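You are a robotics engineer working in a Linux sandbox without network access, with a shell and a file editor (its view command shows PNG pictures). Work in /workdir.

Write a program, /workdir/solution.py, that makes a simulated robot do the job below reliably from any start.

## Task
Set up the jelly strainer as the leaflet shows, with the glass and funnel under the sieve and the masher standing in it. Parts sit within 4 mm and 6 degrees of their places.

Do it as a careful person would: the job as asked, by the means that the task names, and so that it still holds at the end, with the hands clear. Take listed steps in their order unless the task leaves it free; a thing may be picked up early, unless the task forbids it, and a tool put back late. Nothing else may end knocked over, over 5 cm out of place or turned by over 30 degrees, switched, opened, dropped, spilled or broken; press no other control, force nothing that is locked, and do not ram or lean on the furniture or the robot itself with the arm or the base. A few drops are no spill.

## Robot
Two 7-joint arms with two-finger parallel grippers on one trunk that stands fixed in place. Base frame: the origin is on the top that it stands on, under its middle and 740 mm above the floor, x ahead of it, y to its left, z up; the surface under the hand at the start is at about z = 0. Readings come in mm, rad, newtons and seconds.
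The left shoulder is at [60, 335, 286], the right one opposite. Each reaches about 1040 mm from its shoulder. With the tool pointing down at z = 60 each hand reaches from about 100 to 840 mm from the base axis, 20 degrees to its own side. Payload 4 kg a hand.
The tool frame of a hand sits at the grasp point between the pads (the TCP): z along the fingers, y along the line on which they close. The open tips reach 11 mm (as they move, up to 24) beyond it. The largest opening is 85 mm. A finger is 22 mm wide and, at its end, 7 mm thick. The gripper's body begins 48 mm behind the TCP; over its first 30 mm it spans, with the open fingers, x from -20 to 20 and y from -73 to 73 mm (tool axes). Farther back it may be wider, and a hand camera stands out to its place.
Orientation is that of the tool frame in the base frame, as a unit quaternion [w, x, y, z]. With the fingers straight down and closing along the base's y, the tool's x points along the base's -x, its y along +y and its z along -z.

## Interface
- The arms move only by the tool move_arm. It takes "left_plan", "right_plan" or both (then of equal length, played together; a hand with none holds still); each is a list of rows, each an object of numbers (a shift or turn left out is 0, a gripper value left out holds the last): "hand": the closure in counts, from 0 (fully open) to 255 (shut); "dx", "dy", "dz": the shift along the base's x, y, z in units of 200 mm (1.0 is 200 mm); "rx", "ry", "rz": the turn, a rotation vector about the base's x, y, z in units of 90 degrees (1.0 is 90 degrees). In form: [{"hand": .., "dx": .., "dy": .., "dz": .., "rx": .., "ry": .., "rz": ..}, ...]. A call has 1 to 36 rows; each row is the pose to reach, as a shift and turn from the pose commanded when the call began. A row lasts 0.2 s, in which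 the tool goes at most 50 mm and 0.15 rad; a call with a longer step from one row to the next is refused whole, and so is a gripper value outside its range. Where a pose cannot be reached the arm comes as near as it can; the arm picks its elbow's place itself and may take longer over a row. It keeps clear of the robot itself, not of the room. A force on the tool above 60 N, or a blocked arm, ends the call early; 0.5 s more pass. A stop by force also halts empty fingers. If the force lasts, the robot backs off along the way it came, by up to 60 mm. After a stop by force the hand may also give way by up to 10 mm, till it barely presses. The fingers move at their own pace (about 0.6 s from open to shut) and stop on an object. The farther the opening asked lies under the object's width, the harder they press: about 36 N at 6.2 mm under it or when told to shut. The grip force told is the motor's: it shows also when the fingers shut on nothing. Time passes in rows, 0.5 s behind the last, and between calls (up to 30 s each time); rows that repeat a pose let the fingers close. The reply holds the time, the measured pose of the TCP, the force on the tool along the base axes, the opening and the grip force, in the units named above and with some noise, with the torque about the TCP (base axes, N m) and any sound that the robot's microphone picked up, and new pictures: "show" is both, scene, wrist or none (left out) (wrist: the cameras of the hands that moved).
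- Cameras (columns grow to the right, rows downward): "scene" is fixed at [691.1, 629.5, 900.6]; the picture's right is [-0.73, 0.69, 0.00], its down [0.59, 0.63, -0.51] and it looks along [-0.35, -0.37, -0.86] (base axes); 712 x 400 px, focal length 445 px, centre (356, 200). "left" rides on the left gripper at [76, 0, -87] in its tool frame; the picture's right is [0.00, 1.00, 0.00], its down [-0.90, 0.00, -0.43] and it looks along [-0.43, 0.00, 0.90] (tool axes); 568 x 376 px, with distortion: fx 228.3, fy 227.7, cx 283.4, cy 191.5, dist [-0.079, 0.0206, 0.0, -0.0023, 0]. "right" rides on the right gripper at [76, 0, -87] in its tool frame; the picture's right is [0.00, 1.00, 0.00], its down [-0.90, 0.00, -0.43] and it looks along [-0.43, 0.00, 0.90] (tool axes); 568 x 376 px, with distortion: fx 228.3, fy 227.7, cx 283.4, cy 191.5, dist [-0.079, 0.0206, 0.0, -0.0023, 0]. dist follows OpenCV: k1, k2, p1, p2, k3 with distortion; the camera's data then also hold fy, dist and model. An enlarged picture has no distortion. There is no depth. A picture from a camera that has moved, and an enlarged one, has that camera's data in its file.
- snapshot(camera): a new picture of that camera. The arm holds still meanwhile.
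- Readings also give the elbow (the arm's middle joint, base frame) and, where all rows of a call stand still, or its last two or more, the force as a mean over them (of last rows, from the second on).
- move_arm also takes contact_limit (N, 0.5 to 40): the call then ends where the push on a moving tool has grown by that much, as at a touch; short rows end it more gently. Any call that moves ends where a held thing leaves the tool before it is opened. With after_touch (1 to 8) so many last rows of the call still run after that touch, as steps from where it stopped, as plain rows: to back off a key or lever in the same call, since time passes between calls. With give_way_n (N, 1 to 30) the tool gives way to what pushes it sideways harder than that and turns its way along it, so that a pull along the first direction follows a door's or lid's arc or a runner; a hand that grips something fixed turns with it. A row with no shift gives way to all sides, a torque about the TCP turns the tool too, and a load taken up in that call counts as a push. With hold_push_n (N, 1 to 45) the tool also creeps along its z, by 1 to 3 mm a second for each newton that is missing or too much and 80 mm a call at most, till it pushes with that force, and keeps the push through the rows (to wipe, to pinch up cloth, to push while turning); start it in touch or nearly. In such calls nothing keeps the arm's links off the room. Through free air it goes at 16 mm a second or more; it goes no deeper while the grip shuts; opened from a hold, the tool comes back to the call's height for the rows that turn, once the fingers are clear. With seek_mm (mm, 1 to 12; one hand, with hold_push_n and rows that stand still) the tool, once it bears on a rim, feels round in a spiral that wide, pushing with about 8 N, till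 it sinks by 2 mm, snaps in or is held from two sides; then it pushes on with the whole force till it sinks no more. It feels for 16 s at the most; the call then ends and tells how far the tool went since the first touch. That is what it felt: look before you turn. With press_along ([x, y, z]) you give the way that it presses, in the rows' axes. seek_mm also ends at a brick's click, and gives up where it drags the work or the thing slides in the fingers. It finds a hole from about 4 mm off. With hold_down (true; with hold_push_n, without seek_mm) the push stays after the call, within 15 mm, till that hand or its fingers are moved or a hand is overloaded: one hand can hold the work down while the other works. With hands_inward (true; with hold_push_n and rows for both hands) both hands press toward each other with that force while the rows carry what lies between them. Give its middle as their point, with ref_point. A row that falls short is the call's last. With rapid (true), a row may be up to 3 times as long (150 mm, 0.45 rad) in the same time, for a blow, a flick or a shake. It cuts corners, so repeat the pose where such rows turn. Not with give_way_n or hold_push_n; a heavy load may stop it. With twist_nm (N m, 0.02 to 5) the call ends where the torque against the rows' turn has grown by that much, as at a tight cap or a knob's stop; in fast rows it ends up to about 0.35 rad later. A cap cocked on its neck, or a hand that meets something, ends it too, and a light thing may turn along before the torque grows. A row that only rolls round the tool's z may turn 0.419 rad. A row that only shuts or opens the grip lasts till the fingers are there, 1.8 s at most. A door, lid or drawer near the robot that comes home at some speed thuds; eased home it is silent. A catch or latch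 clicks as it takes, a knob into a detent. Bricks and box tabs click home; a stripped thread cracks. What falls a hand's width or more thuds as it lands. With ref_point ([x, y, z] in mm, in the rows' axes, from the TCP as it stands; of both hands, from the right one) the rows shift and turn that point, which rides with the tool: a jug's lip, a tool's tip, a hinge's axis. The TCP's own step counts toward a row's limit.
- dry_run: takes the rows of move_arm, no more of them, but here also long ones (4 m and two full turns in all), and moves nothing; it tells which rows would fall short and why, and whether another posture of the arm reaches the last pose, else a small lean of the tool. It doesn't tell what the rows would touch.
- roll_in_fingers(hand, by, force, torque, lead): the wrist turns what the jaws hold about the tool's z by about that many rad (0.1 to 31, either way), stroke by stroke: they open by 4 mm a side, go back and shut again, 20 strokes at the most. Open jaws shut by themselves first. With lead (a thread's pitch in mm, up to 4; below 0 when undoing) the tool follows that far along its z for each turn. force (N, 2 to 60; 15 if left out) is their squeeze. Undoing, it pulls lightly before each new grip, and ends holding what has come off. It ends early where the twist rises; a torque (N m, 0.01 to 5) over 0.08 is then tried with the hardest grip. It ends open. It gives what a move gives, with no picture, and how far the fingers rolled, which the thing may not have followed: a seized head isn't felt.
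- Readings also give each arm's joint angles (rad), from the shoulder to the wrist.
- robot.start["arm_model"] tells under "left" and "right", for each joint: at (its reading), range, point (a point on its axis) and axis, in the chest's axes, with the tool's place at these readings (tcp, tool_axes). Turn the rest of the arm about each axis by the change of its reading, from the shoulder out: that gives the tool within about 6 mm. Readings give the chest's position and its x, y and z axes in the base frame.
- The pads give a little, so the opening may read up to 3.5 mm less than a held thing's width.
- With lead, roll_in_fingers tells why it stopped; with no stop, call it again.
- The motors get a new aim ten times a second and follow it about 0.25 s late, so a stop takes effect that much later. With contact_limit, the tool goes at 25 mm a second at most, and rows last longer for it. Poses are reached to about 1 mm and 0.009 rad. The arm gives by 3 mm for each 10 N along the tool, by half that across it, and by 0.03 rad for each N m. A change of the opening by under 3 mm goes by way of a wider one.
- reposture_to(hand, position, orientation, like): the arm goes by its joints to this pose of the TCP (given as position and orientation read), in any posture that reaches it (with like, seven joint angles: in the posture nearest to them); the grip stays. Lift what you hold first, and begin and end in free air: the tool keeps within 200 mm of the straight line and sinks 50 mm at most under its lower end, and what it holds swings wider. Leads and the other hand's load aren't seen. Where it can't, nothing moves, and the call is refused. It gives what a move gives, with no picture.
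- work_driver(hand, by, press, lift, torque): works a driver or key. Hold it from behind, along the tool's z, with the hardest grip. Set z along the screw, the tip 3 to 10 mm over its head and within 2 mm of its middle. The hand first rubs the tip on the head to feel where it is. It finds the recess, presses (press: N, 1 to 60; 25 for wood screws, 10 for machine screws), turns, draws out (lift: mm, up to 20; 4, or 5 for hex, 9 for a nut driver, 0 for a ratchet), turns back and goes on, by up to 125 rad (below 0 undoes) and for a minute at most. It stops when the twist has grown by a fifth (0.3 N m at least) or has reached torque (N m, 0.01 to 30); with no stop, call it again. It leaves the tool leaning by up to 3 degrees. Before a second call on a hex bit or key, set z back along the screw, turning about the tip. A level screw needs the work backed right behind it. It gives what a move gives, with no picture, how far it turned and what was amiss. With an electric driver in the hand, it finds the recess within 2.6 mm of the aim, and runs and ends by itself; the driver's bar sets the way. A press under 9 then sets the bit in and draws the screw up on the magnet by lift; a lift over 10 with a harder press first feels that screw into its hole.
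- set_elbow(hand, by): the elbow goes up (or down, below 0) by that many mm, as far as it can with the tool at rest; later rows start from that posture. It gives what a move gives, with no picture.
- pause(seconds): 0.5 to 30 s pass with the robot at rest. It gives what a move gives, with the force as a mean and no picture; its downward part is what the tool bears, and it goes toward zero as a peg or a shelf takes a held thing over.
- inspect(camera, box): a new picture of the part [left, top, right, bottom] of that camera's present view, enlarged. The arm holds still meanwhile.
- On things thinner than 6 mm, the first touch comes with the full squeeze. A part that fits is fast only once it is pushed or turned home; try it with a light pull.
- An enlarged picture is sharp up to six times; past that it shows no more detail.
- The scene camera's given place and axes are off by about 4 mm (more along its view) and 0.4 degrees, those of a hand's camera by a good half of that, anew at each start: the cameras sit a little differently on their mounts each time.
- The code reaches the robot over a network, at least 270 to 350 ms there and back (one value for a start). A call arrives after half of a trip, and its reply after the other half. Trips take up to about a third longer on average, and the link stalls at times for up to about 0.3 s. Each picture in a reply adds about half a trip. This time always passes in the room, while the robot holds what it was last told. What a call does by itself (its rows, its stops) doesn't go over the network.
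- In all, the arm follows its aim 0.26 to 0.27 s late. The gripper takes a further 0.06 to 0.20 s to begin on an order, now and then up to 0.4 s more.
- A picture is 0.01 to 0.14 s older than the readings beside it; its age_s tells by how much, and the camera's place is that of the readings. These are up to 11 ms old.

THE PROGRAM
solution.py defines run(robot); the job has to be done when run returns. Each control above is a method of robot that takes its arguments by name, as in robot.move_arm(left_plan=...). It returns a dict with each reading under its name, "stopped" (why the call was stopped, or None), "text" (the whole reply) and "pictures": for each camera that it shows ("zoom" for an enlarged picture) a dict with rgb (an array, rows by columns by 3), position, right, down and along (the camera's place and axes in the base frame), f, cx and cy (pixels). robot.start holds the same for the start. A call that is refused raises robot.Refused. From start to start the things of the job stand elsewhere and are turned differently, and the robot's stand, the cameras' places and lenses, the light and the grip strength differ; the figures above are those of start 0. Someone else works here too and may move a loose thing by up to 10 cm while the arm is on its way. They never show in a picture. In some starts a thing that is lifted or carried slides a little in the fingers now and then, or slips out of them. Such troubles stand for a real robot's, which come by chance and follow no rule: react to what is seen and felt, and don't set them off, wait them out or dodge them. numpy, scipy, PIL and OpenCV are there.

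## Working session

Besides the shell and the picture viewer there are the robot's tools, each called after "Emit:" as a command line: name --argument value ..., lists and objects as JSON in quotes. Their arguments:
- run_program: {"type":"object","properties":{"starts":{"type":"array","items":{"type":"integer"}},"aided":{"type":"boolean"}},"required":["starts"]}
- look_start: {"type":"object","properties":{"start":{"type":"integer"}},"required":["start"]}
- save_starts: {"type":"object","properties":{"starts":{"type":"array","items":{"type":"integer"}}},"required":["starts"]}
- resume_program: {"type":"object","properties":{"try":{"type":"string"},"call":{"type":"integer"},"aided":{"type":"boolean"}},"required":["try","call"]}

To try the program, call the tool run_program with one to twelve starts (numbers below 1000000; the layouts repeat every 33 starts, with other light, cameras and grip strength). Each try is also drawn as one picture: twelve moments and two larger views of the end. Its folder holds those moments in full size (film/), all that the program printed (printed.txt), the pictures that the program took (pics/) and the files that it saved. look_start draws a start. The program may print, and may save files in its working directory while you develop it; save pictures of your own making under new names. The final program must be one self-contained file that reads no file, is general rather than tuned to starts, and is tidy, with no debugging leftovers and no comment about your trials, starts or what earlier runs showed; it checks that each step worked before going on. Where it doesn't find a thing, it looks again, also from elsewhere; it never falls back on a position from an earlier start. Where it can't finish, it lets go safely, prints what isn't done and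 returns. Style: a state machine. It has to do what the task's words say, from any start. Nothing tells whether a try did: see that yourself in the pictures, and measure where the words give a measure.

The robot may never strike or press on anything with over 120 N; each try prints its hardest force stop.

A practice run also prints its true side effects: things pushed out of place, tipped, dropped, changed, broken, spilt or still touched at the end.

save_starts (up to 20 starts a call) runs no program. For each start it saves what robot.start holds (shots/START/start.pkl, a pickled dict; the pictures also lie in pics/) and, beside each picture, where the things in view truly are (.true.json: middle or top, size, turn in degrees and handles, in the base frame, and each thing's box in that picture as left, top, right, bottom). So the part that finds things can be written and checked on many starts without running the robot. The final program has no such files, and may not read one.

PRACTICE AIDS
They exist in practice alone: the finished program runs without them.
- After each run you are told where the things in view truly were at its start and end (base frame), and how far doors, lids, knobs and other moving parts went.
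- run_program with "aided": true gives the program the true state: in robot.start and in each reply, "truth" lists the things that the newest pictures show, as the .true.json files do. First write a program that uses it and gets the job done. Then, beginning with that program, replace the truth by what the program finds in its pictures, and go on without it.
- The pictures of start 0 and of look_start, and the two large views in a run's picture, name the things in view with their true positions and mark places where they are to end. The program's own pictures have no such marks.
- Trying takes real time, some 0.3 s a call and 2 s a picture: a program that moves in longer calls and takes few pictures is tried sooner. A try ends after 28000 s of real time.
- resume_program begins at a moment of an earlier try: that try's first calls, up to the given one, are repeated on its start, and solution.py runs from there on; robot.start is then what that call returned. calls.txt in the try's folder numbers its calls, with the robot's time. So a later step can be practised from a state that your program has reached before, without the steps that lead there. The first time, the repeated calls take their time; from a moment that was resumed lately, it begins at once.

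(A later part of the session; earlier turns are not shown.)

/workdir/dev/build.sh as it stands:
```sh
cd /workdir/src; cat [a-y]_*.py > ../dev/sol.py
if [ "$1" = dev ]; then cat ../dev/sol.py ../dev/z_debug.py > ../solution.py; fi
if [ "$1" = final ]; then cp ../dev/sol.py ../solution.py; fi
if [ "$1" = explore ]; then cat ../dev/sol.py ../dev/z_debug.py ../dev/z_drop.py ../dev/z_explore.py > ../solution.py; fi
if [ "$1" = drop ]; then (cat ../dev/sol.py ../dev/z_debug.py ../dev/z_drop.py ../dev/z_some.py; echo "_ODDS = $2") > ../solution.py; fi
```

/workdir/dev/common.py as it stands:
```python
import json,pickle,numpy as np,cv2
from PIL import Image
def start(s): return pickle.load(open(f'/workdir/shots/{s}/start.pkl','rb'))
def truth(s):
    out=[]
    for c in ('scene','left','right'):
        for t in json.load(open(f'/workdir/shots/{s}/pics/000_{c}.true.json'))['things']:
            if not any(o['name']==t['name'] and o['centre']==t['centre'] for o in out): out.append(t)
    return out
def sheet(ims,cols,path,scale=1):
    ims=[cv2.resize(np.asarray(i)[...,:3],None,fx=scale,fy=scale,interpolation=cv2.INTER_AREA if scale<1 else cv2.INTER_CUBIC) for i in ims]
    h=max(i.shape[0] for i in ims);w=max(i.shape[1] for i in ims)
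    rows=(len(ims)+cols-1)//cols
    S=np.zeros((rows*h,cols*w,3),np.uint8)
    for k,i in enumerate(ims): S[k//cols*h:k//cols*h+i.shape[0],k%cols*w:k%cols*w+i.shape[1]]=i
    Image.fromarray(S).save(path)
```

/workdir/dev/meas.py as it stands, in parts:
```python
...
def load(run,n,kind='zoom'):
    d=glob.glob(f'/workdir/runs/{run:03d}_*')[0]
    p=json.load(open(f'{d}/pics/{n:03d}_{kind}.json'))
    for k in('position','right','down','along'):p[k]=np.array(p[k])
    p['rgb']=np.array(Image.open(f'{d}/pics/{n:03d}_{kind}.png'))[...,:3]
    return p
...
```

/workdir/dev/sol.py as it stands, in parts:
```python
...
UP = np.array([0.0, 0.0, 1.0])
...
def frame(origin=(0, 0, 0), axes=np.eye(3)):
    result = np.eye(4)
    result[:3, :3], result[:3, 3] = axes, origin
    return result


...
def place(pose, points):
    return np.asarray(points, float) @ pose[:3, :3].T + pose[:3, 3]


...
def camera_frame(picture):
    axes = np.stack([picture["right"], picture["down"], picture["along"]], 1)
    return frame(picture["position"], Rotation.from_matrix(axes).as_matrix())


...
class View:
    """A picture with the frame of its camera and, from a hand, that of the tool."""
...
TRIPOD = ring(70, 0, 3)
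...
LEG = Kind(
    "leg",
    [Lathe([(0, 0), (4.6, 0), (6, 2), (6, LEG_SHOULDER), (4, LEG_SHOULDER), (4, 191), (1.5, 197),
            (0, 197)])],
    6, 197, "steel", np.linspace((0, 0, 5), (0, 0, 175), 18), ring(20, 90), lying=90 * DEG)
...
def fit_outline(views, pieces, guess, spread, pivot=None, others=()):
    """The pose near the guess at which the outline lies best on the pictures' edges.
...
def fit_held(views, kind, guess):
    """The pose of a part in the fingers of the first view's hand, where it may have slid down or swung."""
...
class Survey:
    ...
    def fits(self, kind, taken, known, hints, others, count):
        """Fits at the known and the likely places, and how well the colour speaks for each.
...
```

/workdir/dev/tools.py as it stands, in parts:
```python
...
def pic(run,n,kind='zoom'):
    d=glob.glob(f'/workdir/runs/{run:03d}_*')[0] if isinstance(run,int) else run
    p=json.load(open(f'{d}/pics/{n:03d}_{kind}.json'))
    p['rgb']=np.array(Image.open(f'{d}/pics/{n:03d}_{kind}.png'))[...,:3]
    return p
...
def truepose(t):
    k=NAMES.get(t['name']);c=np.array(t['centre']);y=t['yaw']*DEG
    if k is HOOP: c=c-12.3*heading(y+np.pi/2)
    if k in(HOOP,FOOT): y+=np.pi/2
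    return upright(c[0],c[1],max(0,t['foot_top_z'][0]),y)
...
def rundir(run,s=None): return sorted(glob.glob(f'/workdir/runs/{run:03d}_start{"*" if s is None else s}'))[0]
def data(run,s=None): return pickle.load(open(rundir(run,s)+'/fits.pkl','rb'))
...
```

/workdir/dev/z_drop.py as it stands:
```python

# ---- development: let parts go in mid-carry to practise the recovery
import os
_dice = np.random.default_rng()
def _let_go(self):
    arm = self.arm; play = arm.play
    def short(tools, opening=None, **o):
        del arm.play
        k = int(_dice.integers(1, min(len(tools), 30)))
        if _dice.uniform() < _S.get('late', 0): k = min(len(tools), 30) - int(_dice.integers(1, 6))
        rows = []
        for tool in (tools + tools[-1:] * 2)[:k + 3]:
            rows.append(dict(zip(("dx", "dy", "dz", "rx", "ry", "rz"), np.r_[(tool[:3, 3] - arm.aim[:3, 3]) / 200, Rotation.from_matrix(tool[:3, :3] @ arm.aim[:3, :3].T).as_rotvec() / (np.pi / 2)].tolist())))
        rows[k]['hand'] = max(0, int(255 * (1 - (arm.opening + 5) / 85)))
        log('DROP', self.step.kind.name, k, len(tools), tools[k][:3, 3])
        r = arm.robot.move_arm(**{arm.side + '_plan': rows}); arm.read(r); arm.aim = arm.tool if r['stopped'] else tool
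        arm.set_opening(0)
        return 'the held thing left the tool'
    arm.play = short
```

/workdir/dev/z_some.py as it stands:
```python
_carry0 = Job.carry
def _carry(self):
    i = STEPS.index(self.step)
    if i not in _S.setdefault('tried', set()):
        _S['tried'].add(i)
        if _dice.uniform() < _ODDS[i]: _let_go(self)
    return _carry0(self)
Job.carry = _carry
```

View /workdir/dev/m292.png

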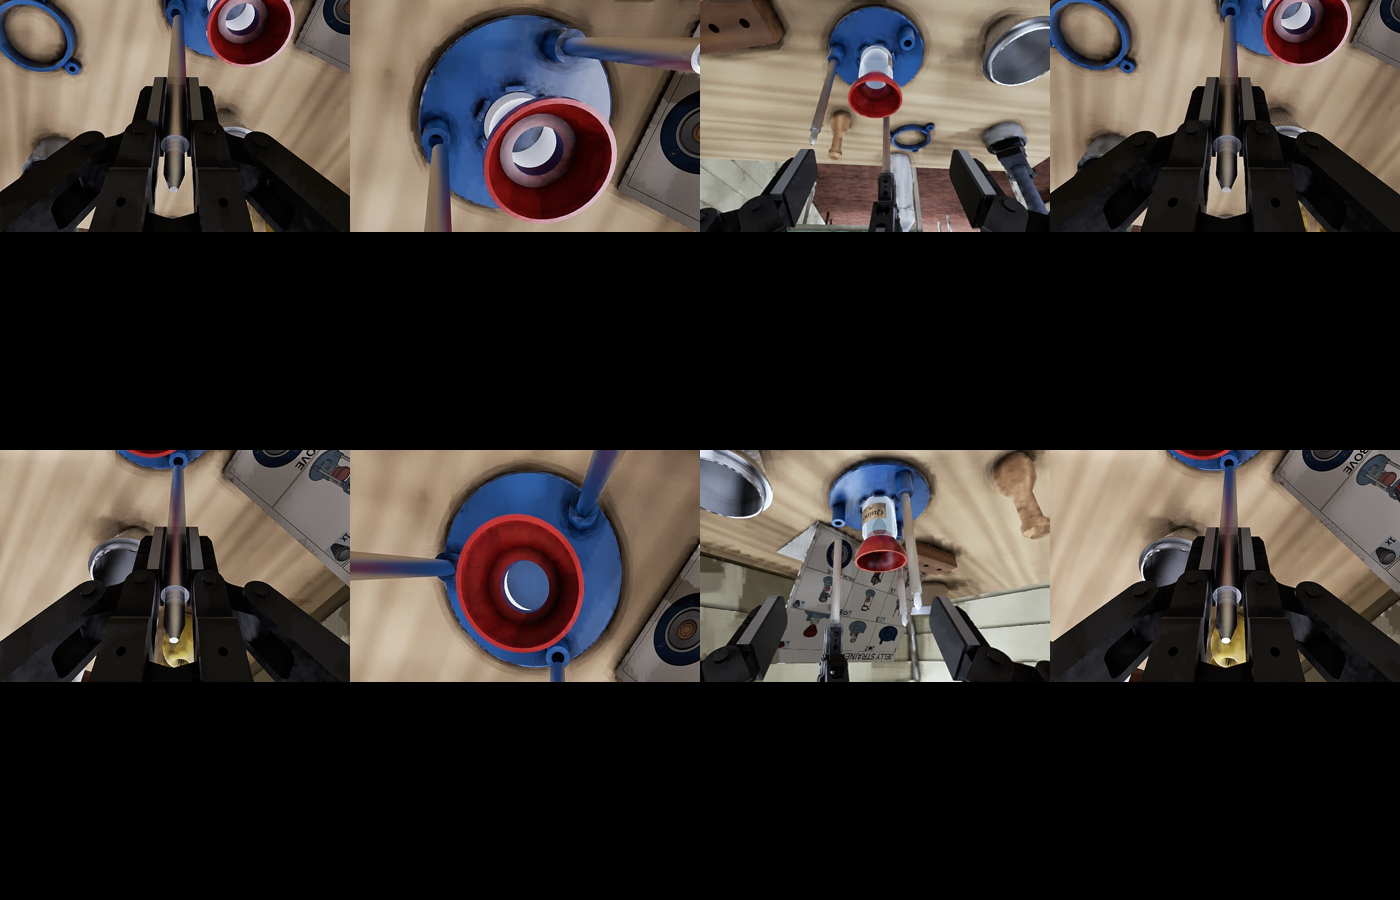

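```bash
cd /workdir/dev; mkdir -p bak6; cp ../src/*.py bak6/; cp ../solution.py bak6/solution_final_run053.py; cat z_debug.py; sh build.sh dev
```

```text
# ---- development logging
import pickle, time as _time, traceback
np.set_printoptions(precision=2, suppress=True, linewidth=200)
_LOG = open('log.txt', 'w'); _S = dict(t=0, n=0, truth=[], fits=[], job=None)
def log(*a): print(f"[{_S['n']} {_S['t']:.0f}]", *a, file=_LOG, flush=True)
class Spy:
    def __init__(s, r): s._r = r; s.start = r.start; s.Refused = r.Refused
    def __getattr__(s, name):
        f = getattr(s._r, name)
        def g(**k):
            try: r = f(**k)
            except s.Refused as e:
                log('REFUSED', name, e); raise
            _S['n'] += 1; _S['t'] = r.get('time', _S['t'])
            if r.get('truth'): _S['truth'] = r['truth']
            if name in ('move_arm', 'reposture_to', 'set_elbow'):
                h = k.get('hand') or ('left' if 'left_plan' in k else 'right')
                extra = {a: b for a, b in r.items() if a not in s.start and a not in ('stopped', 'text', 'truth') and 'mean' not in a and 'allow' not in a and 'stop' not in a}
                if name == 'move_arm':
                    row = k[h + '_plan'][-1]; aim = _S['job'].team.arms[h == 'right'].aim[:3, 3] + 200 * np.array([row['dx'], row['dy'], row['dz']])
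                    _S.setdefault('moves', []).append((_S['n'], h, len(k[h + '_plan']), k.get('contact_limit'), r['stopped'], aim, r[h + '_position'], r['text']))
                log('   ', name[:4], h[0], len(k.get(h + '_plan', [])), {a: b for a, b in k.items() if a in ('contact_limit', 'seek_mm')} or '', r[h + '_position'], 'F', r[h + '_contact_force'], 'w', r[h + '_gripper_width'], r[h + '_grip_force'], 'q', np.array(r[h + '_joint angles']), r['stopped'] or '', extra or '')
                head = r['text'].split('time:')[0].strip()
                if len(head) > 60 and 'as much as was asked' not in head: log('      TEXT', head[:400].replace('\n', ' '))
            return r
        return g
_fit = fit_outline
def fit_outline(views, pieces, guess, spread, pivot=None, others=()):
    return _note(_fit(views, pieces, guess, spread, pivot, others), views, pieces, guess, spread, pivot, others)
_held = fit_held
def fit_held(views, kind, guess):
    _S['quiet'] = 1; f = _held(views, kind, guess); _S['quiet'] = 0
    return _note(f, views, kind.pieces, guess, (1, 0.7, 0.5, 0.005, 0.01, 0.01), views[0].tool, ())
_fallen = fit_fallen
def fit_fallen(views, kind, guess, others=()):
    _S['quiet'] = 1; f = _fallen(views, kind, guess, others); _S['quiet'] = 0
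    if views and 'dist' in views[0].picture: _S.setdefault('wide', []).append(f"{kind.name[:3]}{place(f.pose, kind.middle).round().astype(int).tolist()}l{lean_of(f.pose) / DEG:.0f}:{f.match:.2f}".replace(' ', ''))
    return _note(f, views, kind.pieces, guess, (0,) * 6, None, others) if views else f
def _note(f, views, pieces, guess, spread, pivot, others):
    if 'dist' not in views[0].picture and not _S.get('quiet'):
        name = next((k.name for k in (FOOT, HOOP, FUNNEL, GLASS, SIEVE, MASHER, LEG, BLOCK) if k.pieces[0] is pieces[0]), '?')
        d = f.pose @ np.linalg.inv(guess); mid = place(f.pose, next((k.middle for k in (FOOT, HOOP, FUNNEL, GLASS, SIEVE, MASHER, LEG, BLOCK) if k.name == name), UP))
        log('  fit', len(_S['fits']), name, f'm{f.match:.2f} n{f.points}', f.pose[:3, 3], 'd', f.pose[:3, 3] - guess[:3, 3], Rotation.from_matrix(d[:3, :3]).as_rotvec() / DEG, f'lean {lean_of(f.pose) / DEG:.1f}', *[f"E{(mid - t['centre']).round(1)} {t['tilt']:.0f}" for t in _S['truth'] if t['name'].endswith(name) and np.linalg.norm(t['centre'] - mid) < 40])
        v = views[0]; ser = lambda ps: [(type(p).__name__, p.__dict__) for p in ps]
        _S['fits'].append(dict(name=name, call=_S['n'], view=(v.picture, v.camera, v.tool, v.opening), views=[(v.picture, v.camera, v.tool, v.opening) for v in views], pieces=ser(pieces), guess=guess, spread=spread, pivot=pivot, others=[(ser(p), w) for p, w in others], pose=f.pose, match=f.match, truth=_S['truth']))
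    return f
_cal = calibrate
def calibrate(views, mount, guess):
    r = _cal(views, mount, guess); D = np.linalg.inv(mount) @ r[0]
    log('  calib', D[:3, 3], Rotation.from_matrix(D[:3, :3]).as_rotvec() / DEG, r[1][:3, 3], 'miss', round(r[2], 2)); return r
_stock = Bench.take_stock
def _ts(self, survey, *a):
    _S.setdefault('surveys', []).append([(v.picture, v.camera, v.tool, v.opening) for v in survey.views])
    r = _stock(self, survey, *a)
    log('  stock', {k.name: (*p[:2, 3].round().astype(int).tolist(), round(yaw_of(p) / DEG)) for k, p in self.poses.items()}, len(self.clutter), survey.wall(1), survey.wall(-1))
    if _S.get('wide'): log('  wide', *_S.pop('wide'))
    return r
Bench.take_stock = _ts
def _wrap(name):
    f = getattr(Job, name)
    def g(self):
        log(name.upper(), self.step.kind.name if self.step else '', f'cpu {_time.process_time():.0f}')
        try: return f(self)
        except Setback as e:
            log('SETBACK', e); raise
    setattr(Job, name, g)
for _s in State:
    if _s is not State.DONE: _wrap(_s.name.lower())
def run(robot):
    try:
        _S['job'] = Job(Spy(robot)); _S['job'].run()
    except Exception:
        log(traceback.format_exc()); print(traceback.format_exc()[-600:])
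    pickle.dump(dict(fits=_S['fits'], surveys=_S.get('surveys'), moves=_S.get('moves')), open('fits.pkl', 'wb'))
```

Emit:
run_program --starts '[290,292,293]' --aided true

```text
start 290: the program ran to its end; ended at 466 s after 238 calls; force stops 0; side effects: none; picture: runs/054_start290/film.png
truly, at the start (base frame, mm): strainer foot middle [207.0, 19.0, 24.0], turned -97.0 degrees; strainer leg middle [374.0, 214.0, 107.0], turned -62.0 degrees; strainer leg middle [398.0, 170.0, 107.0], turned -62.0 degrees; strainer leg middle [422.0, 126.0, 107.0], turned -62.0 degrees; jelly glass middle [379.0, 23.0, 39.0], turned 117.0 degrees; jam funnel middle [192.0, 242.0, 23.0], turned 49.0 degrees; sieve hoop middle [246.0, -190.0, 8.0], turned -93.0 degrees; cone sieve middle [250.0, -405.0, 42.0], turned -91.0 degrees; wooden masher middle [395.0, -134.0, 61.0], turned -116.0 degrees; leg block middle [398.0, 170.0, 19.0], turned -62.0 degrees; leaflet middle [629.0, -24.0, 133.0], turned -103.0 degrees; windfall quince middle [603.0, -426.0, 42.0], turned -90.0 degrees; windfall quince middle [521.0, -511.0, 42.0], turned 10.0 degrees; stewing pan middle [580.0, 505.0, 46.0], turned 75.0 degrees
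truly, at the end (base frame, mm): strainer foot middle [207.0, 19.0, 24.0], turned -97.0 degrees; strainer leg middle [165.0, -38.0, 112.0], turned -62.0 degrees; strainer leg middle [178.0, 83.0, 112.0], turned -62.0 degrees; strainer leg middle [276.0, 10.0, 112.0], turned -47.0 degrees; jelly glass middle [208.0, 19.0, 52.0], turned 118.0 degrees; jam funnel middle [208.0, 19.0, 100.0], turned 50.0 degrees; sieve hoop middle [219.0, 16.0, 199.0], turned -96.0 degrees; cone sieve middle [206.0, 18.0, 180.0], turned -91.0 degrees; wooden masher middle [206.0, 18.0, 203.0], turned -116.0 degrees; leg block middle [398.0, 170.0, 19.0], turned -62.0 degrees
The strainer is set up.

start 292: the program ran to its end; ended at 488 s after 232 calls; force stops 0; side effects: none; picture: runs/054_start292/film.png
truly, at the start (base frame, mm): strainer foot middle [416.0, 111.0, 24.0], turned -55.0 degrees; strainer leg middle [646.0, 295.0, 107.0], turned -121.0 degrees; strainer leg middle [620.0, 252.0, 107.0], turned -121.0 degrees; strainer leg middle [594.0, 209.0, 107.0], turned -121.0 degrees; jelly glass middle [297.0, 429.0, 39.0], turned -45.0 degrees; jam funnel middle [538.0, 602.0, 23.0], turned -149.0 degrees; sieve hoop middle [162.0, 217.0, 8.0], turned -52.0 degrees; cone sieve middle [311.0, -85.0, 42.0], turned 19.0 degrees; wooden masher middle [341.0, 295.0, 61.0], turned 24.0 degrees; leaflet middle [691.0, 79.0, 133.0], turned -134.0 degrees; leg block middle [620.0, 252.0, 19.0], turned -121.0 degrees; windfall quince middle [338.0, -303.0, 42.0], turned -135.0 degrees
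truly, at the end (base frame, mm): strainer foot middle [416.0, 111.0, 24.0], turned -55.0 degrees; strainer leg middle [421.0, 41.0, 112.0], turned -121.0 degrees; strainer leg middle [352.0, 141.0, 112.0], turned -121.0 degrees; strainer leg middle [473.0, 150.0, 112.0], turned -121.0 degrees; jelly glass middle [416.0, 110.0, 52.0], turned -45.0 degrees; jam funnel middle [417.0, 111.0, 100.0], turned -149.0 degrees; sieve hoop middle [427.0, 118.0, 199.0], turned -55.0 degrees; cone sieve middle [417.0, 109.0, 180.0], turned 21.0 degrees; wooden masher middle [416.0, 111.0, 203.0], turned 24.0 degrees; windfall quince middle [338.0, -303.0, 42.0], turned -135.0 degrees; windfall quince middle [219.0, -305.0, 42.0], turned -35.0 degrees; windfall quince middle [295.0, -405.0, 37.0], turned -85.0 degrees
The strainer is set up.

start 293: the program ran to its end; ended at 453 s after 221 calls; force stops 0; side effects: none; picture: runs/054_start293/film.png
truly, at the start (base frame, mm): strainer foot middle [295.0, 9.0, 24.0], turned 8.0 degrees; strainer leg middle [367.0, 259.0, 107.0], turned -103.0 degrees; strainer leg middle [355.0, 211.0, 107.0], turned -103.0 degrees; strainer leg middle [344.0, 162.0, 107.0], turned -103.0 degrees; jelly glass middle [95.0, 50.0, 39.0], turned -174.0 degrees; jam funnel middle [202.0, 255.0, 23.0], turned -117.0 degrees; sieve hoop middle [197.0, -207.0, 8.0], turned 102.0 degrees; cone sieve middle [433.0, -303.0, 42.0], turned 109.0 degrees; wooden masher middle [350.0, -147.0, 61.0], turned -155.0 degrees; leaflet middle [596.0, 41.0, 133.0], turned -71.0 degrees; leg block middle [355.0, 211.0, 19.0], turned -103.0 degrees; windfall quince middle [603.0, -426.0, 42.0], turned -90.0 degrees; windfall quince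 middle [521.0, -511.0, 42.0], turned 10.0 degrees; windfall quince middle [645.0, -528.0, 37.0], turned -40.0 degrees; stewing pan middle [580.0, 505.0, 46.0], turned 75.0 degrees
truly, at the end (base frame, mm): strainer foot middle [295.0, 9.0, 24.0], turned 8.0 degrees; strainer leg middle [239.0, -34.0, 112.0], turned -103.0 degrees; strainer leg middle [285.0, 79.0, 112.0], turned -103.0 degrees; strainer leg middle [360.0, -17.0, 112.0], turned -103.0 degrees; jelly glass middle [295.0, 9.0, 52.0], turned -174.0 degrees; jam funnel middle [295.0, 8.0, 100.0], turned -117.0 degrees; sieve hoop middle [284.0, 1.0, 199.0], turned 128.0 degrees; cone sieve middle [295.0, 10.0, 180.0], turned 109.0 degrees; wooden masher middle [295.0, 10.0, 203.0], turned -155.0 degrees; leg block middle [355.0, 211.0, 19.0], turned -103.0 degrees
The strainer is set up.
```

```bash
cd /workdir; sh dev/build.sh final; cat src/b_view.py; cat runs/053_start292/pics/184_zoom.json; grep -h -E "calib|fit .* leg" runs/054_start292/log.txt | cut -c1-200; sed -n 1,30p dev/tools.py
```

```text
# ---------------------------------------------------------------- pictures

def camera_frame(picture):
    axes = np.stack([picture["right"], picture["down"], picture["along"]], 1)
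    return frame(picture["position"], Rotation.from_matrix(axes).as_matrix())


def table_grid(xs, ys):
    return np.stack(np.meshgrid(xs, ys, [0.0], indexing="ij"), -1)[:, :, 0]


def corners(xs, ys, zs):
    return np.array([(x, y, z) for x in xs for y in ys for z in zs], float)


def gripper_hulls(opening):
    """Convex pieces, in the tool frame, that cover what a hand's camera sees of its gripper."""
    tip, half = tip_reach(opening), opening / 2
    knuckle = corners((-14, 15), (half, half + 27), (tip - 60, tip - 36))
    finger = [corners((-11.3, 11.3), (half - 0.3, half + 7.8), (tip - 38, tip + 0.5)),
              np.r_[corners((-8, 8), (half + 10,), (tip - 3,)),
                    corners((-9, 9), (half + 5, half + 17), (tip - 38,))],
              np.r_[knuckle, corners((-20, 20), (half / 4 + 4, 70), (-78, -62))]]
    palm = corners((-20, 38), (-42, 42), (-86, -70))
    return finger + [piece * (1, -1, 1) for piece in finger] + [palm]


class View:
    """A picture with the frame of its camera and, from a hand, that of the tool."""

    def __init__(self, picture, camera, tool=None, opening=None):
        self.picture, self.camera, self.tool, self.opening = picture, camera, tool, opening

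    @property
    def yaw(self):
        return tool_pose(self.tool)[3]

    def project(self, points):
        local = (np.asarray(points, float) - self.camera[:3, 3]) @ self.camera[:3, :3]
        depth = np.maximum(local[..., 2], 1.0)
        x, y = np.clip(local[..., 0] / depth, -3, 3), np.clip(local[..., 1] / depth, -3, 3)
        lens = self.picture
        if "dist" in lens:
            k1, k2, p1, p2, k3 = lens["dist"]
            r2 = x * x + y * y
            gain = 1 + r2 * (k1 + r2 * (k2 + r2 * k3))
            x, y = (x * gain + 2 * p1 * x * y + p2 * (r2 + 2 * x * x),
                    y * gain + 2 * p2 * x * y + p1 * (r2 + 2 * y * y))
        return np.stack([lens["cx"] + lens["f"] * x, lens["cy"] + lens.get("fy", lens["f"]) * y], -1)

    @cached_property
    def unhidden(self):
        """1 where the picture shows the room, 0 at its border and on the camera's own gripper."""
        mask = np.zeros(self.picture["rgb"].shape[:2], np.float32)
        mask[3:-3, 3:-3] = 1
        for hull in gripper_hulls(self.opening) if self.opening is not None else []:
            pixels = self.project(place(self.tool, hull)).round().astype(np.int32)
            cv2.fillConvexPoly(mask, cv2.convexHull(pixels), 0)
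        return cv2.erode(mask, np.ones((5, 5), np.uint8))

    @cached_property
    def smooth(self):
        return cv2.GaussianBlur(self.picture["rgb"].astype(np.float32), (0, 0), 0.7) + 12

    @cached_property
    def glare(self):
        """For each colour channel: 1 where it is too bright to show anything."""
        return np.float32(cv2.blur(self.picture["rgb"], (5, 5)) > 243)

    @cached_property
    def colour(self):
        """Logarithmic redness, blueness and brightness: light and colour cast only shift them."""
        red, green, blue = np.log(self.smooth).transpose(2, 0, 1)
        return np.dstack([red - green, blue - green, (red + green + blue) / 3])

    @staticmethod
    def sample(image, pixels):
        """The image's values at a two-dimensional array of pixels."""
        pixels = np.clip(pixels, -9, 9999).astype(np.float32)
        return cv2.remap(image, pixels[..., 0], pixels[..., 1], cv2.INTER_LINEAR,
                         borderMode=cv2.BORDER_REPLICATE)

    @cached_property
    def table_colour(self):
        """The commonest colour of the table top in front of the robot."""
        pixels = self.project(table_grid(np.arange(0, 560, 8), np.arange(-400, 560, 8)))
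        colours = self.sample(self.colour, pixels)[self.sample(self.unhidden, pixels) > 0.5]
        likeness = np.linalg.norm(colours[::20, None, :2] - colours[::4, :2], axis=-1) < 0.04
        return np.median(colours[::4][likeness[likeness.sum(1).argmax()]], axis=0)

{"position": [393.3, 203.3, 321.8], "right": [0.8557, -0.5174, 0.0046], "down": [-0.4696, -0.7729, 0.4268], "along": [-0.2172, -0.3674, -0.9044], "f": 369.0, "cx": 291.6, "cy": 85.7, "age_s": 0.046}[25 62]   calib [ 1.98 -0.35 -1.  ] [ 0.15 -0.06 -0.16] [415.55 110.48   0.  ] miss 0.14
[37 93]   calib [-0.24 -0.02 -0.62] [ 0.02  0.2  -0.19] [416.54 110.6    0.  ] miss 0.12
[88 190]   fit 28 leg m0.78 n92 [594.11 208.58   8.  ] d [ 0.41 -2.48  0.  ] [ 0.01 -0.08 -0.  ] lean 0.1 E[-0.  -0.4 -0.5] 0
[94 200]   fit 29 leg m0.81 n73 [594.09 208.6    8.  ] d [-0.03  0.02 -0.  ] [ 0.01 -0.1  -0.  ] lean 0.2 E[-0.2 -0.4 -0.5] 0
[101 212]   fit 30 leg m0.93 n73 [471.29 150.98  76.08] d [-0.27  0.81 -0.02] [ 0.11 -0.1   0.01] lean 0.3 E[-0.9  0.4 -0.4] 0
[108 224]   fit 32 leg m0.93 n101 [473.7  150.2   13.03] d [ 0.2  -0.6   0.03] [ 0.11 -0.18 -0.  ] lean 0.2 E[ 0.4  0.  -0.5] 0
[112 236]   fit 33 leg m0.85 n88 [620.09 251.84   8.  ] d [ 0.4  -1.94  0.  ] [-0.03 -0.1   0.  ] lean 0.1 E[-0.1 -0.1 -0.5] 0
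[116 243]   fit 34 leg m0.88 n90 [620.19 252.28   8.  ] d [ 0.1   0.44 -0.  ] [-0.15  0.09 -0.  ] lean 0.2 E[ 0.2  0.6 -0.5] 0
[123 256]   fit 35 leg m0.90 n70 [352.94 141.19  72.73] d [-0.29 -0.51 -0.07] [-0.28 -0.31  0.  ] lean 0.3 E[0.4 0.1 0.2] 0
[130 270]   fit 37 leg m0.88 n103 [352.6  140.22  12.87] d [-0.07  0.27 -0.13] [-0.19  0.04  0.  ] lean 0.2 E[-0.3 -0.4 -0.6] 0
[133 279]   fit 38 leg m0.82 n92 [645.54 294.11   8.  ] d [-0.13 -2.38  0.  ] [-0.06 -0.07  0.  ] lean 0.1 E[-0.6 -0.8 -0.5] 0
[137 287]   fit 39 leg m0.84 n90 [645.5  294.19   8.  ] d [-0.04  0.07 -0.  ] [ 0.02 -0.04  0.  ] lean 0.1 E[-0.7 -0.8 -0.5] 0
[143 298]   fit 40 leg m0.93 n71 [420.31  37.68  76.06] d [0.19 0.25 0.06] [ 0.09 -0.17  0.  ] lean 0.5 E[-0.4 -0.8 -0.4] 1
[151 313]   fit 42 leg m0.89 n100 [421.63  40.85  12.79] d [ 0.15  0.01 -0.21] [ 0.15 -0.15 -0.  ] lean 0.2 E[ 0.4 -0.4 -0.7] 0
[227 472]   fit 65 leg m0.00 n0 [472.87 150.83  13.  ] d [0. 0. 0.] [ 0.  0. -0.] lean 0.0 E[-0.1  0.8 -0.5] 0
[227 472]   fit 66 leg m0.85 n58 [351.96 140.76  12.92] d [-0.14  0.61 -0.08] [ 0.11  0.07 -0.  ] lean 0.1 E[ 0.1 -0.4 -0.6] 0
[227 472]   fit 67 leg m0.81 n61 [421.8   40.27  13.26] d [ 0.06 -0.64  0.26] [-0.09  0.21  0.  ] lean 0.2 E[ 1.2 -0.6 -0.2] 0
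[231 483]   fit 73 leg m0.72 n46 [473.5  151.05  12.75] d [ 0.1  -0.13 -0.25] [0.25 0.06 0.  ] lean 0.3 E[ 0.6  0.6 -0.8] 0
from common import *
from sol import *
import glob,time
np.set_printoptions(precision=2,suppress=True,linewidth=170)
def pic(run,n,kind='zoom'):
    d=glob.glob(f'/workdir/runs/{run:03d}_*')[0] if isinstance(run,int) else run
    p=json.load(open(f'{d}/pics/{n:03d}_{kind}.json'))
    p['rgb']=np.array(Image.open(f'{d}/pics/{n:03d}_{kind}.png'))[...,:3]
    return p
def toolof(d,h):
    w,x,y,z=d[h+'_orientation'];return frame(d[h+'_position'],Rotation.from_quat([x,y,z,w]).as_matrix())
def startviews(s):
    d=start(s);return [View(d['pictures'][h],camera_frame(d['pictures'][h]),toolof(d,h),85) for h in('left','right')]
NAMES={'strainer foot':FOOT,'sieve hoop':HOOP,'jam funnel':FUNNEL,'jelly glass':GLASS,'cone sieve':SIEVE,'wooden masher':MASHER,'leg block':BLOCK,'strainer leg':LEG,'windfall quince':QUINCE,'leaflet':LEAFLET}
def truepose(t):
    k=NAMES.get(t['name']);c=np.array(t['centre']);y=t['yaw']*DEG
    if k is HOOP: c=c-12.3*heading(y+np.pi/2)
    if k in(HOOP,FOOT): y+=np.pi/2
    return upright(c[0],c[1],max(0,t['foot_top_z'][0]),y)
def overlay(v,items,sc=1,im=None):
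    im=cv2.resize(v.picture['rgb'],None,fx=sc,fy=sc,interpolation=cv2.INTER_CUBIC) if im is None else im
    for pieces,pose,col in items:
        for u in v.project(visible_outline(v,pieces,pose,())[0]): cv2.circle(im,tuple(int(round((a+.5)*sc-.5)) for a in u),1 if sc>1.2 else 0,col,-1)
    return im
def rundir(run,s=None): return sorted(glob.glob(f'/workdir/runs/{run:03d}_start{"*" if s is None else s}'))[0]
def data(run,s=None): return pickle.load(open(rundir(run,s)+'/fits.pkl','rb'))
def deser(ps):
    import sol
    out=[]
    for n,d in ps:
```

```bash
cd /workdir/dev; cat > heldre.py <<'E'
from tools import *
import sys
for s in (290,292,293):
    D=data(54,s)
    ref=[f for f in D['fits'] if f['name']=='leg' and tuple(f['spread'])==(1, 0.7, 0.5, 0.005, 0.01, 0.01)]
    p,cam,tool,op=ref[0]['view']
    C=camera_frame(p);toT=np.linalg.inv(C)@tool;toC=np.linalg.inv(C)@cam
    held=np.linalg.inv(tool)@ref[0]['guess']
    print(s,'ref',[(round(f['view'][0]['f']),round(f['view'][0]['cy']),(np.linalg.inv(f['view'][2])@f['guess'])[:3,3],(np.linalg.inv(f['view'][2])@f['pose'])[:3,3]) for f in ref])
    for fn in sorted(glob.glob(rundir(53,s)+'/pics/*_zoom.json')):
        q=pic(rundir(53,s),int(fn.split('/')[-1][:3]))
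        if abs(q['f']-p['f'])<12 and abs(q['cy']-p['cy'])<12:
            Cq=camera_frame(q);v=View(q,Cq@toC,Cq@toT,op);g=v.tool@held
            a=fit_outline([v],LEG.pieces,g,(1, 0.7, 0.5, 0.005, 0.01, 0.01),v.tool);b=fit_held([v],LEG,g)
            I=np.linalg.inv(v.tool)
            print('  ',fn[-13:],v.tool[:3,3],f'{a.match:.2f}',(I@a.pose)[:3,3],f'{b.match:.2f}',(I@b.pose)[:3,3])
E
OMP_NUM_THREADS=1 python heldre.py
```

```text
290 ref [(369, 86, array([  1.96,  -0.13, 160.41]), array([  1.67,  -0.2 , 160.32])), (367, 84, array([  0.67,  -1.47, 160.77]), array([  0.81,  -0.73, 160.78])), (358, 82, array([  0.82,   0.13, 158.83]), array([  1.03,  -0.23, 158.93]))]
   065_zoom.json [208.09  17.69 124.81] 0.05 [  2.87  -0.46 160.35] 0.19 [ 37.04   0.55 154.85]
   116_zoom.json [419.67 125.05 166.91] 0.50 [  2.41  -2.35 160.44] 0.77 [  3.44  -2.25 159.14]
   125_zoom.json [276.27  10.2  236.11] 0.86 [  1.67  -0.66 160.23] 0.86 [  1.67  -0.66 160.23]
   139_zoom.json [276.91  12.76 234.87] 0.88 [  0.71  -0.37 160.32] 0.88 [  0.71  -0.37 160.32]
   158_zoom.json [395.62 170.59 168.71] 0.72 [  3.47  -1.56 160.24] 0.72 [  3.47  -1.56 160.24]
   164_zoom.json [176.54  84.94 236.86] 0.85 [  1.76  -0.58 160.34] 0.85 [  1.76  -0.58 160.34]
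   180_zoom.json [372.92 213.65 168.21] 0.57 [  3.45   0.14 160.24] 0.77 [  4.2    0.1  160.22]
   185_zoom.json [164.17 -36.07 234.48] 0.68 [  1.28  -0.28 160.34] 0.87 [  1.33  -0.32 160.08]
292 ref [(364, 84, array([  0.26,   0.45, 159.64]), array([  0.81,  -0.2 , 159.65])), (362, 84, array([  0.47,  -0.02, 159.65]), array([  1.06,  -0.04, 159.71])), (371, 83, array([ -0.49,  -0.72, 160.33]), array([ -0.19,  -0.62, 160.28]))]
   138_zoom.json [414.12 109.3  151.35] 0.16 [  1.33   0.   159.36] 0.25 [-28.74   6.12 185.13]
   153_zoom.json [593.78 209.51 167.01] 0.74 [  0.55  -0.24 159.27] 0.80 [ -6.82  -0.49 157.51]
   159_zoom.json [470.49 151.28 234.67] 0.84 [  1.06   0.   159.86] 0.84 [  1.06   0.   159.86]
   178_zoom.json [618.18 250.74 168.13] 0.56 [  0.69   0.32 159.9 ] 0.56 [  0.69   0.32 159.9 ]
   184_zoom.json [354.74 138.36 235.3 ] 0.88 [  1.06  -0.2  159.97] 0.88 [  1.06  -0.2  159.97]
   196_zoom.json [352.9  138.51 234.38] 0.88 [  1.07  -0.38 159.93] 0.88 [  1.07  -0.38 159.93]
   215_zoom.json [644.86 295.1  166.05] 0.73 [  1.29  -0.58 158.64] 0.73 [  1.29  -0.58 158.64]
   228_zoom.json [419.64  39.45 234.98] 0.93 [  1.29  -0.33 159.75] 0.93 [  1.29  -0.33 159.75]
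   240_zoom.json [423.5   41.23 238.15] 0.93 [  1.16  -0.3  159.73] 0.93 [  1.16  -0.3  159.73]
293 ref [(366, 92, array([ -0.47,   0.33, 160.22]), array([ -0.31,   0.28, 160.2 ])), (364, 90, array([ -0.81,   0.57, 159.58]), array([ -0.24,   0.35, 159.75])), (368, 90, array([ -1.13,  -0.61, 159.88]), array([ -0.95,  -0.25, 160.07]))]
   090_zoom.json [200.59 254.37  32.48] 0.13 [ -1.1    0.12 159.97] 0.30 [-35.55  -1.76 171.35]
   117_zoom.json [344.4  161.74 167.61] 0.69 [  1.42  -0.01 160.04] 0.69 [  1.42  -0.01 160.04]
   123_zoom.json [357.08 -18.09 232.38] 0.79 [  0.04   0.04 160.08] 0.79 [  0.04   0.04 160.08]
   139_zoom.json [357.27 211.85 167.29] 0.57 [ -0.34   0.93 159.87] 0.57 [ -0.34   0.93 159.87]
   145_zoom.json [285.28  79.34 233.4 ] 0.86 [ -0.65  -0.05 159.95] 0.86 [ -0.65  -0.05 159.95]
   163_zoom.json [367.68 260.24 167.92] 0.64 [  1.11   0.7  160.14] 0.64 [  1.11   0.7  160.14]
   169_zoom.json [238.68 -33.81 235.61] 0.82 [ -0.34   0.19 160.27] 0.82 [ -0.34   0.19 160.27]
   183_zoom.json [240.26 -32.1  235.65] 0.80 [  0.96   0.01 160.11] 0.80 [  0.96   0.01 160.11]
```

```bash
cd /workdir; sed -n '/^class Arm/,$p' src/c_motion.py; grep -n -i -E "socket|TRIPOD|LEG" src/d_shapes.py
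```

```text
class Arm:
    """One arm with its gripper and camera."""

    def __init__(self, robot, side):
        start = robot.start
        chest = frame(start["chest position"], np.array(start["chest axes"]).T)
        self.robot, self.side = robot, side
        self.chain = Chain(start["arm_model"][side], chest)
        self.outward = np.sign(self.chain.shoulder[1])
        self.rests = np.array([(*(self.chain.shoulder + 230 * heading(bearing))[:2], 400, np.pi + bearing, 0, 0)
                               for bearing in self.outward * np.array([0, 35, 70, 100, -30]) * DEG])
        self.load = self.held = None  # the kind of part in the fingers, and its frame in the tool's
        self.read(start)
        self.aim = self.tool
        self.lens = start["pictures"][side]
        self.told_mount = np.linalg.inv(self.tool) @ camera_frame(self.lens)
        self.mount, self.calibrated = self.told_mount, False

    def read(self, reply):
        w, x, y, z = reply[f"{self.side}_orientation"]
        self.tool = frame(reply[f"{self.side}_position"], Rotation.from_quat([x, y, z, w]).as_matrix())
        self.joints = np.array(reply[f"{self.side}_joint angles"])
        self.opening = reply[f"{self.side}_gripper_width"]
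        self.force = np.array(reply.get(f"{self.side}_mean force", reply[f"{self.side}_contact_force"]))

    @property
    def pose(self):
        return tool_pose(self.tool)

    def balls(self):
        balls = hand_balls(self.opening)
        return np.r_[balls, load_balls(self.load, self.held)] if self.load else balls

    def play(self, tools, opening=None, **options):
        """Runs through tool frames, one to a row. Returns why it ended early, or None."""
        for first in range(0, len(tools), 36):
            rows = []
            for tool in tools[first:first + 36]:
                shift = (tool[:3, 3] - self.aim[:3, 3]) / 200
                turn = Rotation.from_matrix(tool[:3, :3] @ self.aim[:3, :3].T).as_rotvec() / (np.pi / 2)
                rows.append(dict(zip(("dx", "dy", "dz", "rx", "ry", "rz"), np.r_[shift, turn].tolist())))
            if opening is not None:
                rows[0]["hand"] = int(np.clip(round(255 * (1 - opening / FULL_OPENING)), 0, 255))
            reply = self.robot.move_arm(**{f"{self.side}_plan": rows}, **options)
            self.read(reply)
            short = "out of reach" in reply["text"] or np.linalg.norm((tool - self.tool)[:3, 3]) > 25
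            trouble = reply["stopped"] or (f"the {self.side} hand fell short" if short else None)
            self.aim = self.tool if trouble else tool
            if trouble:
                return trouble
        return None

    def glide(self, poses, pace=45.0, **options):
        """Moves smoothly through the poses at up to pace mm a row."""
        poses = np.vstack([tool_pose(self.aim), poses])
        poses[:, 3] = np.unwrap(poses[:, 3])
        steps = np.diff(poses, axis=0)
        rows = np.maximum(np.linalg.norm(steps[:, :3], axis=1) / pace, abs(steps[:, 3:]).sum(1) / 0.14)
        marks = np.r_[0, np.cumsum(rows + 1e-9)]
        speeds = np.r_[0.5, np.ones(int(marks[-1])), 0.5]
        moments = np.cumsum(speeds) * marks[-1] / speeds.sum()
        samples = np.stack([np.interp(moments, marks, column) for column in poses.T], 1)
        return self.play([tool_frame(pose) for pose in samples], **options)

    def shift(self, change, **options):
        """Changes the commanded pose by so much."""
        return self.glide([tool_pose(self.aim) + np.r_[change, np.zeros(6 - len(change))]], **options)

    def settle(self, pose):
        """Corrects the commanded pose until the measured one is the wanted one."""
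        for gain in (0.85, 0.7, 0.55):
            error = pose - self.pose
            error[3:] = wrap(error[3:])
            if np.linalg.norm(error * [1, 1, 0.5, 40, 40, 40]) < 0.75:
                break
            trouble = self.shift(gain * error, pace=4, contact_limit=6)
            if trouble:
                raise Setback(trouble)

    def feel_down(self):
        """Feels round for the opening on whose rim the load bears. Returns how far it has sunk."""
        height = self.pose[2]
        self.play([self.aim] * 2, seek_mm=3, hold_push_n=6, press_along=[0, 0, -1])
        self.aim = self.tool
        return height - self.pose[2]

    def set_opening(self, opening):
        return self.play([self.aim] * 2, opening)

    def rest(self):
        """Lets the arm come to rest, and reads it."""
        self.read(self.robot.pause(seconds=0.5))

    def raise_elbow(self, balls, obstacles):
        """Brings a leaning elbow upright, if there is room for it."""
        joints, slack = self.chain.posture(self.pose[None])
        now, upright_elbow = self.chain.forward(np.r_[self.joints[None], joints])[2][:, 3]
        leaning = np.linalg.norm(upright_elbow - now) > 70 and upright_elbow[2] > now[2] + 2
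        possible = abs(self.joints[2]) < 1.5 and slack[0] > 0
        if leaning and possible and self.chain.room(joints, balls, obstacles)[0] > 10:
            self.read(self.robot.set_elbow(hand=self.side, by=min(float(upright_elbow[2] - now[2] + 5), 400)))

    def swing(self, goals, balls, obstacles):
        """Goes by the joints into the plainest posture at the first goal to which there is a way."""
        for goal, joints, slack in zip(goals, *self.chain.posture(goals)):
            if abs(joints - self.joints).max() < 0.3:
                return
            if slack > 0 and self.chain.room(np.linspace(self.joints, joints, 30), balls, obstacles).min() > 25:
                x, y, z, w = Rotation.from_matrix(tool_axes(goal)).as_quat().tolist()
                with suppress(self.robot.Refused):
                    self.read(self.robot.reposture_to(hand=self.side, position=goal[:3].tolist(),
                                                      orientation=[w, x, y, z], like=joints.tolist()))
                    self.aim = self.tool
                    return

    def view(self, picture):
        tool = camera_frame(picture) @ np.linalg.inv(self.told_mount)
        return View(picture, tool @ self.mount, tool, self.opening)

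    def look(self, points=None):
        """A new picture: the whole view, or enlarged on the given points."""
        if points is None:
            return self.view(self.robot.snapshot(camera=self.side)["pictures"][self.side])
        size = np.array(self.lens["rgb"].shape[1::-1])
        pixels = View(self.lens, self.tool @ self.mount).project(points)
        low, high = np.clip(pixels.min(0), 0, size - 60), np.clip(pixels.max(0), 60, size)
        half = np.maximum(high - low, 60) / 2
        middle = np.clip((low + high) / 2, half, size - half)
        box = [int(edge) for edge in np.r_[middle - half, middle + half]]
        return self.view(self.robot.inspect(camera=self.side, box=box)["pictures"]["zoom"])

143:TRIPOD = ring(70, 0, 3)
145:FOOT_PLATE, SOCKET_TOP, LEG_SHOULDER = 13.0, 47.0, 178.0
151:    + [Lathe([(11.5, 13), (11.5, SOCKET_TOP), (6, SOCKET_TOP), (6, 13)], at) for at in TRIPOD],
156:    + [Lathe([(11, 0), (11, 10), (4.6, 10), (4.6, 0)], at) for at in TRIPOD],
178:LEG = Kind(
179:    "leg",
180:    [Lathe([(0, 0), (4.6, 0), (6, 2), (6, LEG_SHOULDER), (4, LEG_SHOULDER), (4, 191), (1.5, 197),
184:    "leg block", [Brick((-80, -35, 0), (80, 35, 38))],
```

```bash
cd /workdir; python - <<'E'
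for s in (290,293):
    L=[l.split() for l in open(f'runs/053_start{s}/calls.txt')]
    L=[l for l in L if l[0].isdigit()]
    print(s,' '.join(f"{b[0]}{b[3][0]}{float(b[1])-float(a[1]):.1f}" for a,b in zip(L[85:165],L[86:166])))
E
```

```text
290 87p1.3 88i0.3 89m1.9 90m1.3 91m3.8 92i0.3 93m1.4 94m1.3 95m1.3 96m1.6 97m2.1 98m3.0 99p1.3 100i0.3 101i1.1 102m2.5 103m1.2 104m1.6 105m2.1 106m2.4 107p1.3 108m7.0 109p1.5 110i0.4 111m7.2 112i0.4 113i1.8 114m2.3 115m1.2 116m3.1 117m2.1 118m2.0 119m1.7 120i0.3 121m5.0 122p1.3 123i0.3 124m2.0 125m1.2 126m1.3 127m1.2 128m3.8 129i0.4 130m1.9 131m2.0 132m3.3 133p1.3 134i0.4 135i0.9 136m2.5 137m3.2 138m2.0 139m2.1 140m1.8 141i0.4 142m4.2 143m4.6 144p1.3 145i0.4 146m2.0 147m3.8 148i0.3 149m1.9 150m2.0 151m4.0 152p1.3 153i0.3 154i0.9 155m2.5 156m1.4 157m1.3 158m1.2 159m3.1 160m2.2 161m2.1 162m1.8 163i0.3 164m4.0 165s1.2 166m3.0
293 87p1.3 88i0.4 89m2.0 90m1.3 91m1.3 92m3.9 93i0.4 94m1.9 95m2.1 96m3.4 97p1.3 98i0.4 99i1.1 100m2.5 101m1.3 102m3.1 103m1.5 104m2.1 105m1.7 106i0.4 107m8.0 108p1.4 109i0.4 110m2.0 111m3.9 112i0.4 113m1.9 114m2.1 115m2.9 116p1.3 117i0.4 118i1.0 119m2.5 120m3.1 121m1.7 122m2.1 123m2.0 124i0.3 125s4.0 126m2.3 127s3.1 128m2.4 129p1.4 130i0.3 131m2.1 132m3.9 133i0.4 134m1.9 135m2.1 136m4.2 137p1.4 138i0.3 139i1.3 140m2.3 141m1.3 142m1.3 143m1.8 144m2.1 145m2.5 146p1.4 147m4.1 148p1.4 149i0.3 150m3.7 151i0.3 152i2.1 153m2.3 154m1.3 155m3.1 156m2.1 157m2.1 158m1.9 159i0.4 160m5.8 161m2.9 162p1.4 163i0.4 164m2.2 165m1.3 166m1.9
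```

```bash
cd /workdir/dev; cat > tiperr.py <<'E'
from tools import *
import re,os,sys
rows=[]
for d in sorted(glob.glob('/workdir/runs/0[45]*_start*/fits.pkl'))[-40:]:
    try: D=pickle.load(open(d,'rb'))
    except Exception: continue
    if not D.get('moves'): continue
    F=D['fits']
    for i,f in enumerate(F[:-1]):
        if f['name']=='leg' and tuple(f['spread'])==(1, 0.7, 0.5, 0.005, 0.01, 0.01) and F[i+1]['name']=='foot':
            held=np.linalg.inv(f['view'][2])@f['pose']
            if abs(held[2,3]-160)>6: continue
            mv=[m for m in D['moves'] if m[0]>f['call']]
            k=next((j for j,m in enumerate(mv[:6]) if m[3]==10),None)
            if not k: continue
            m=mv[k-1];h=m[1]
            q=eval(re.search(h+r'_orientation: (\[[^]]*\])',m[7]).group(1))
            T=frame(m[6],Rotation.from_quat(np.roll(q,-1)).as_matrix())
            tip=(T@held)[:3,3];top=place(T@held,160*UP)
            S=place(F[i+1]['pose'],TRIPOD);s=S[np.linalg.norm(S[:,:2]-tip[:2],axis=1).argmin()]
            tr=[t for t in f['truth'] if t['name'].endswith('foot')]
            if tr:
                S=place(truepose(tr[0]),TRIPOD);st=S[np.linalg.norm(S[:,:2]-tip[:2],axis=1).argmin()]
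            else: st=s*np.nan
            miss=mv[k][6][2]>185
            rows.append([np.linalg.norm((tip-s)[:2]),np.linalg.norm((top-s)[:2]),np.linalg.norm((s-st)[:2]),np.linalg.norm((tip-st)[:2]),miss,k-1])
            if miss or rows[-1][0]>1.2: print(d[14:27],np.array(rows[-1]))
R=np.array(rows,float);print(len(R));print('mean',np.nanmean(R,0));print('p90',np.nanpercentile(R,90,axis=0));print('max',np.nanmax(R,0))
E
OMP_NUM_THREADS=1 timeout 400 python tiperr.py
```

```text
040_start14/f [1.23 0.26 1.48 0.83 0.   0.  ]
040_start19/f [1.22 0.93 0.99 0.42 0.   0.  ]
040_start19/f [1.25 0.52 0.5  1.56 0.   2.  ]
040_start22/f [1.37 0.74 0.73 0.65 0.   1.  ]
040_start5/fi [3.21 2.41 1.04 2.67 0.   3.  ]
042_start1/fi [1.83 1.55 0.81 2.61 0.   0.  ]
042_start12/f [2.23 0.81 1.26 1.12 0.   1.  ]
042_start3/fi [1.32 0.72 1.49 1.13 0.   0.  ]
045_start15/f [1.4  0.89 0.73 0.95 0.   0.  ]
045_start15/f [1.29 0.8  0.37 0.96 0.   0.  ]
045_start16/f [1.45 1.   1.57 1.75 0.   0.  ]
045_start4/fi [1.73 1.16 0.51 2.21 0.   1.  ]
045_start7/fi [1.24 0.68 0.57 1.36 0.   0.  ]
047_start18/f [2.9  1.69 0.41 3.07 0.   0.  ]
047_start18/f [1.45 0.89 1.   1.96 0.   0.  ]
047_start20/f [1.82 1.51 1.13 0.96 0.   0.  ]
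047_start23/f [1.51 1.8  1.17 0.87 0.   0.  ]
047_start23/f [1.51 1.23 0.75 2.02 0.   2.  ]
047_start25/f [1.54 0.58 0.81 1.31 0.   1.  ]
047_start25/f [1.95 1.02 0.74 1.84 0.   1.  ]
047_start25/f [2.36 1.25 1.02 1.35 0.   3.  ]
051_start280/ [1.78 0.79 1.23 0.76 0.   1.  ]
052_start10/f [1.78 1.74 0.11 1.83 0.   0.  ]
052_start20/f [2.24 1.5  1.22 2.33 0.   2.  ]
052_start28/f [2.08 1.36 0.55 2.08 0.   1.  ]
054_start290/ [1.38 1.47 0.77 0.69 0.   1.  ]
054_start292/ [1.5  0.9  0.38 1.88 0.   0.  ]
054_start292/ [1.26 0.52 0.75 1.76 0.   1.  ]
81
mean [1.08 0.82 0.79 1.07 0.   0.56]
p90 [1.82 1.46 1.48 2.02 0.   2.  ]
max [3.21 2.41 1.75 3.07 0.   3.  ]
```

```bash
cd /workdir/dev; cat > drift.py <<'E'
from tools import *
import re
A=[];B=[];C=[]
def rd(m):
    q=eval(re.search(m[1]+r'_orientation: (\[[^]]*\])',m[7]).group(1))
    return frame(m[6],Rotation.from_quat(np.roll(q,-1)).as_matrix())
def df(a,b): return np.r_[b[:3,3]-a[:3,3],160*Rotation.from_matrix(b[:3,:3]@a[:3,:3].T).as_rotvec()]
for d in sorted(glob.glob('/workdir/runs/0[45]*_start*/fits.pkl'))[-20:]:
    D=pickle.load(open(d,'rb'))
    if not D.get('moves'): continue
    F=D['fits'];M={m[0]:m for m in D['moves']}
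    for i,f in enumerate(F[:-1]):
        m=M.get(f['call']-1)
        if m and tuple(f['spread'][:3])==(2,2,2) and m[2]==2: A.append(df(rd(m),f['view'][2]))
        if tuple(f['spread'])==(1, 0.7, 0.5, 0.005, 0.01, 0.01) and F[i+1]['name']=='foot':
            B.append(df(f['view'][2],F[i+1]['view'][2]))
            if f['name']=='leg':
                held=np.linalg.inv(f['view'][2])@f['pose']
                if abs(held[2,3]-160)>6: continue
                mv=[m for m in D['moves'] if m[0]>f['call']]
                S=place(F[i+1]['pose'],TRIPOD);T=rd(mv[0]).copy();T[:3,3]=mv[0][5]
                top=place(T@held,160*UP);s=S[np.linalg.norm(S[:,:2]-top[:2],axis=1).argmin()]
                C.append(np.r_[(top-s)[:2],mv[0][6]-mv[0][5]])
for X in (A,B,C):
    X=np.array(X);print(len(X),'mean',X.mean(0),'std',X.std(0),'max',abs(X).max(0))
print(D['moves'][20][7][:700])
E
OMP_NUM_THREADS=1 timeout 400 python drift.py
```

```text
143 mean [ 0.12 -0.17 -0.01 -0.05  0.02  0.03] std [0.65 0.62 0.27 0.27 0.24 0.16] max [1.43 1.55 1.03 0.85 0.66 0.44]
157 mean [-11.05  -3.74  13.05  -0.58  -6.53   0.38] std [47.75 61.94 50.56 18.98 33.78 60.88] max [330.27 395.92 237.06 134.58 248.83 350.35]
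45 mean [-0.09  0.24 -0.03  0.08 -0.03] std [0.62 0.53 0.64 0.75 0.68] max [1.32 1.08 1.8  2.69 2.24]
time: 115.7
left_position: [289.1, 329.5, 399.7]
left_orientation: [0.0, 1.0, 0.0, -0.001]
left_contact_force: [0.0, -0.2, -0.5]
left_ft_torque: [0.02, 0.02, 0.04]
left_gripper_width: 85.2
left_grip_force: 0.0
left_joint angles: [0.422, -0.225, 0.309, 1.745, 0.068, 1.611, -0.117]
left_elbow: [-22.9, 373.2, 695.4]
right_position: [294.1, 8.1, 98.7]
right_orientation: [-0.003, 0.924, 0.382, 0.004]
right_contact_force: [0.2, -0.3, -1.5]
right_ft_torque: [0.0, 0.04, -0.01]
right_gripper_width: 54.1
right_grip_force: 32.8
right_joint angles: [0.967, 0.518, 0.007, 1.936, -0.005, 0.675, -0.175]
right_elbow: [183.7, -158.5, 650.8]
right joints allow a turn about the tool's z of: [4.014, -4.363]
ches
```

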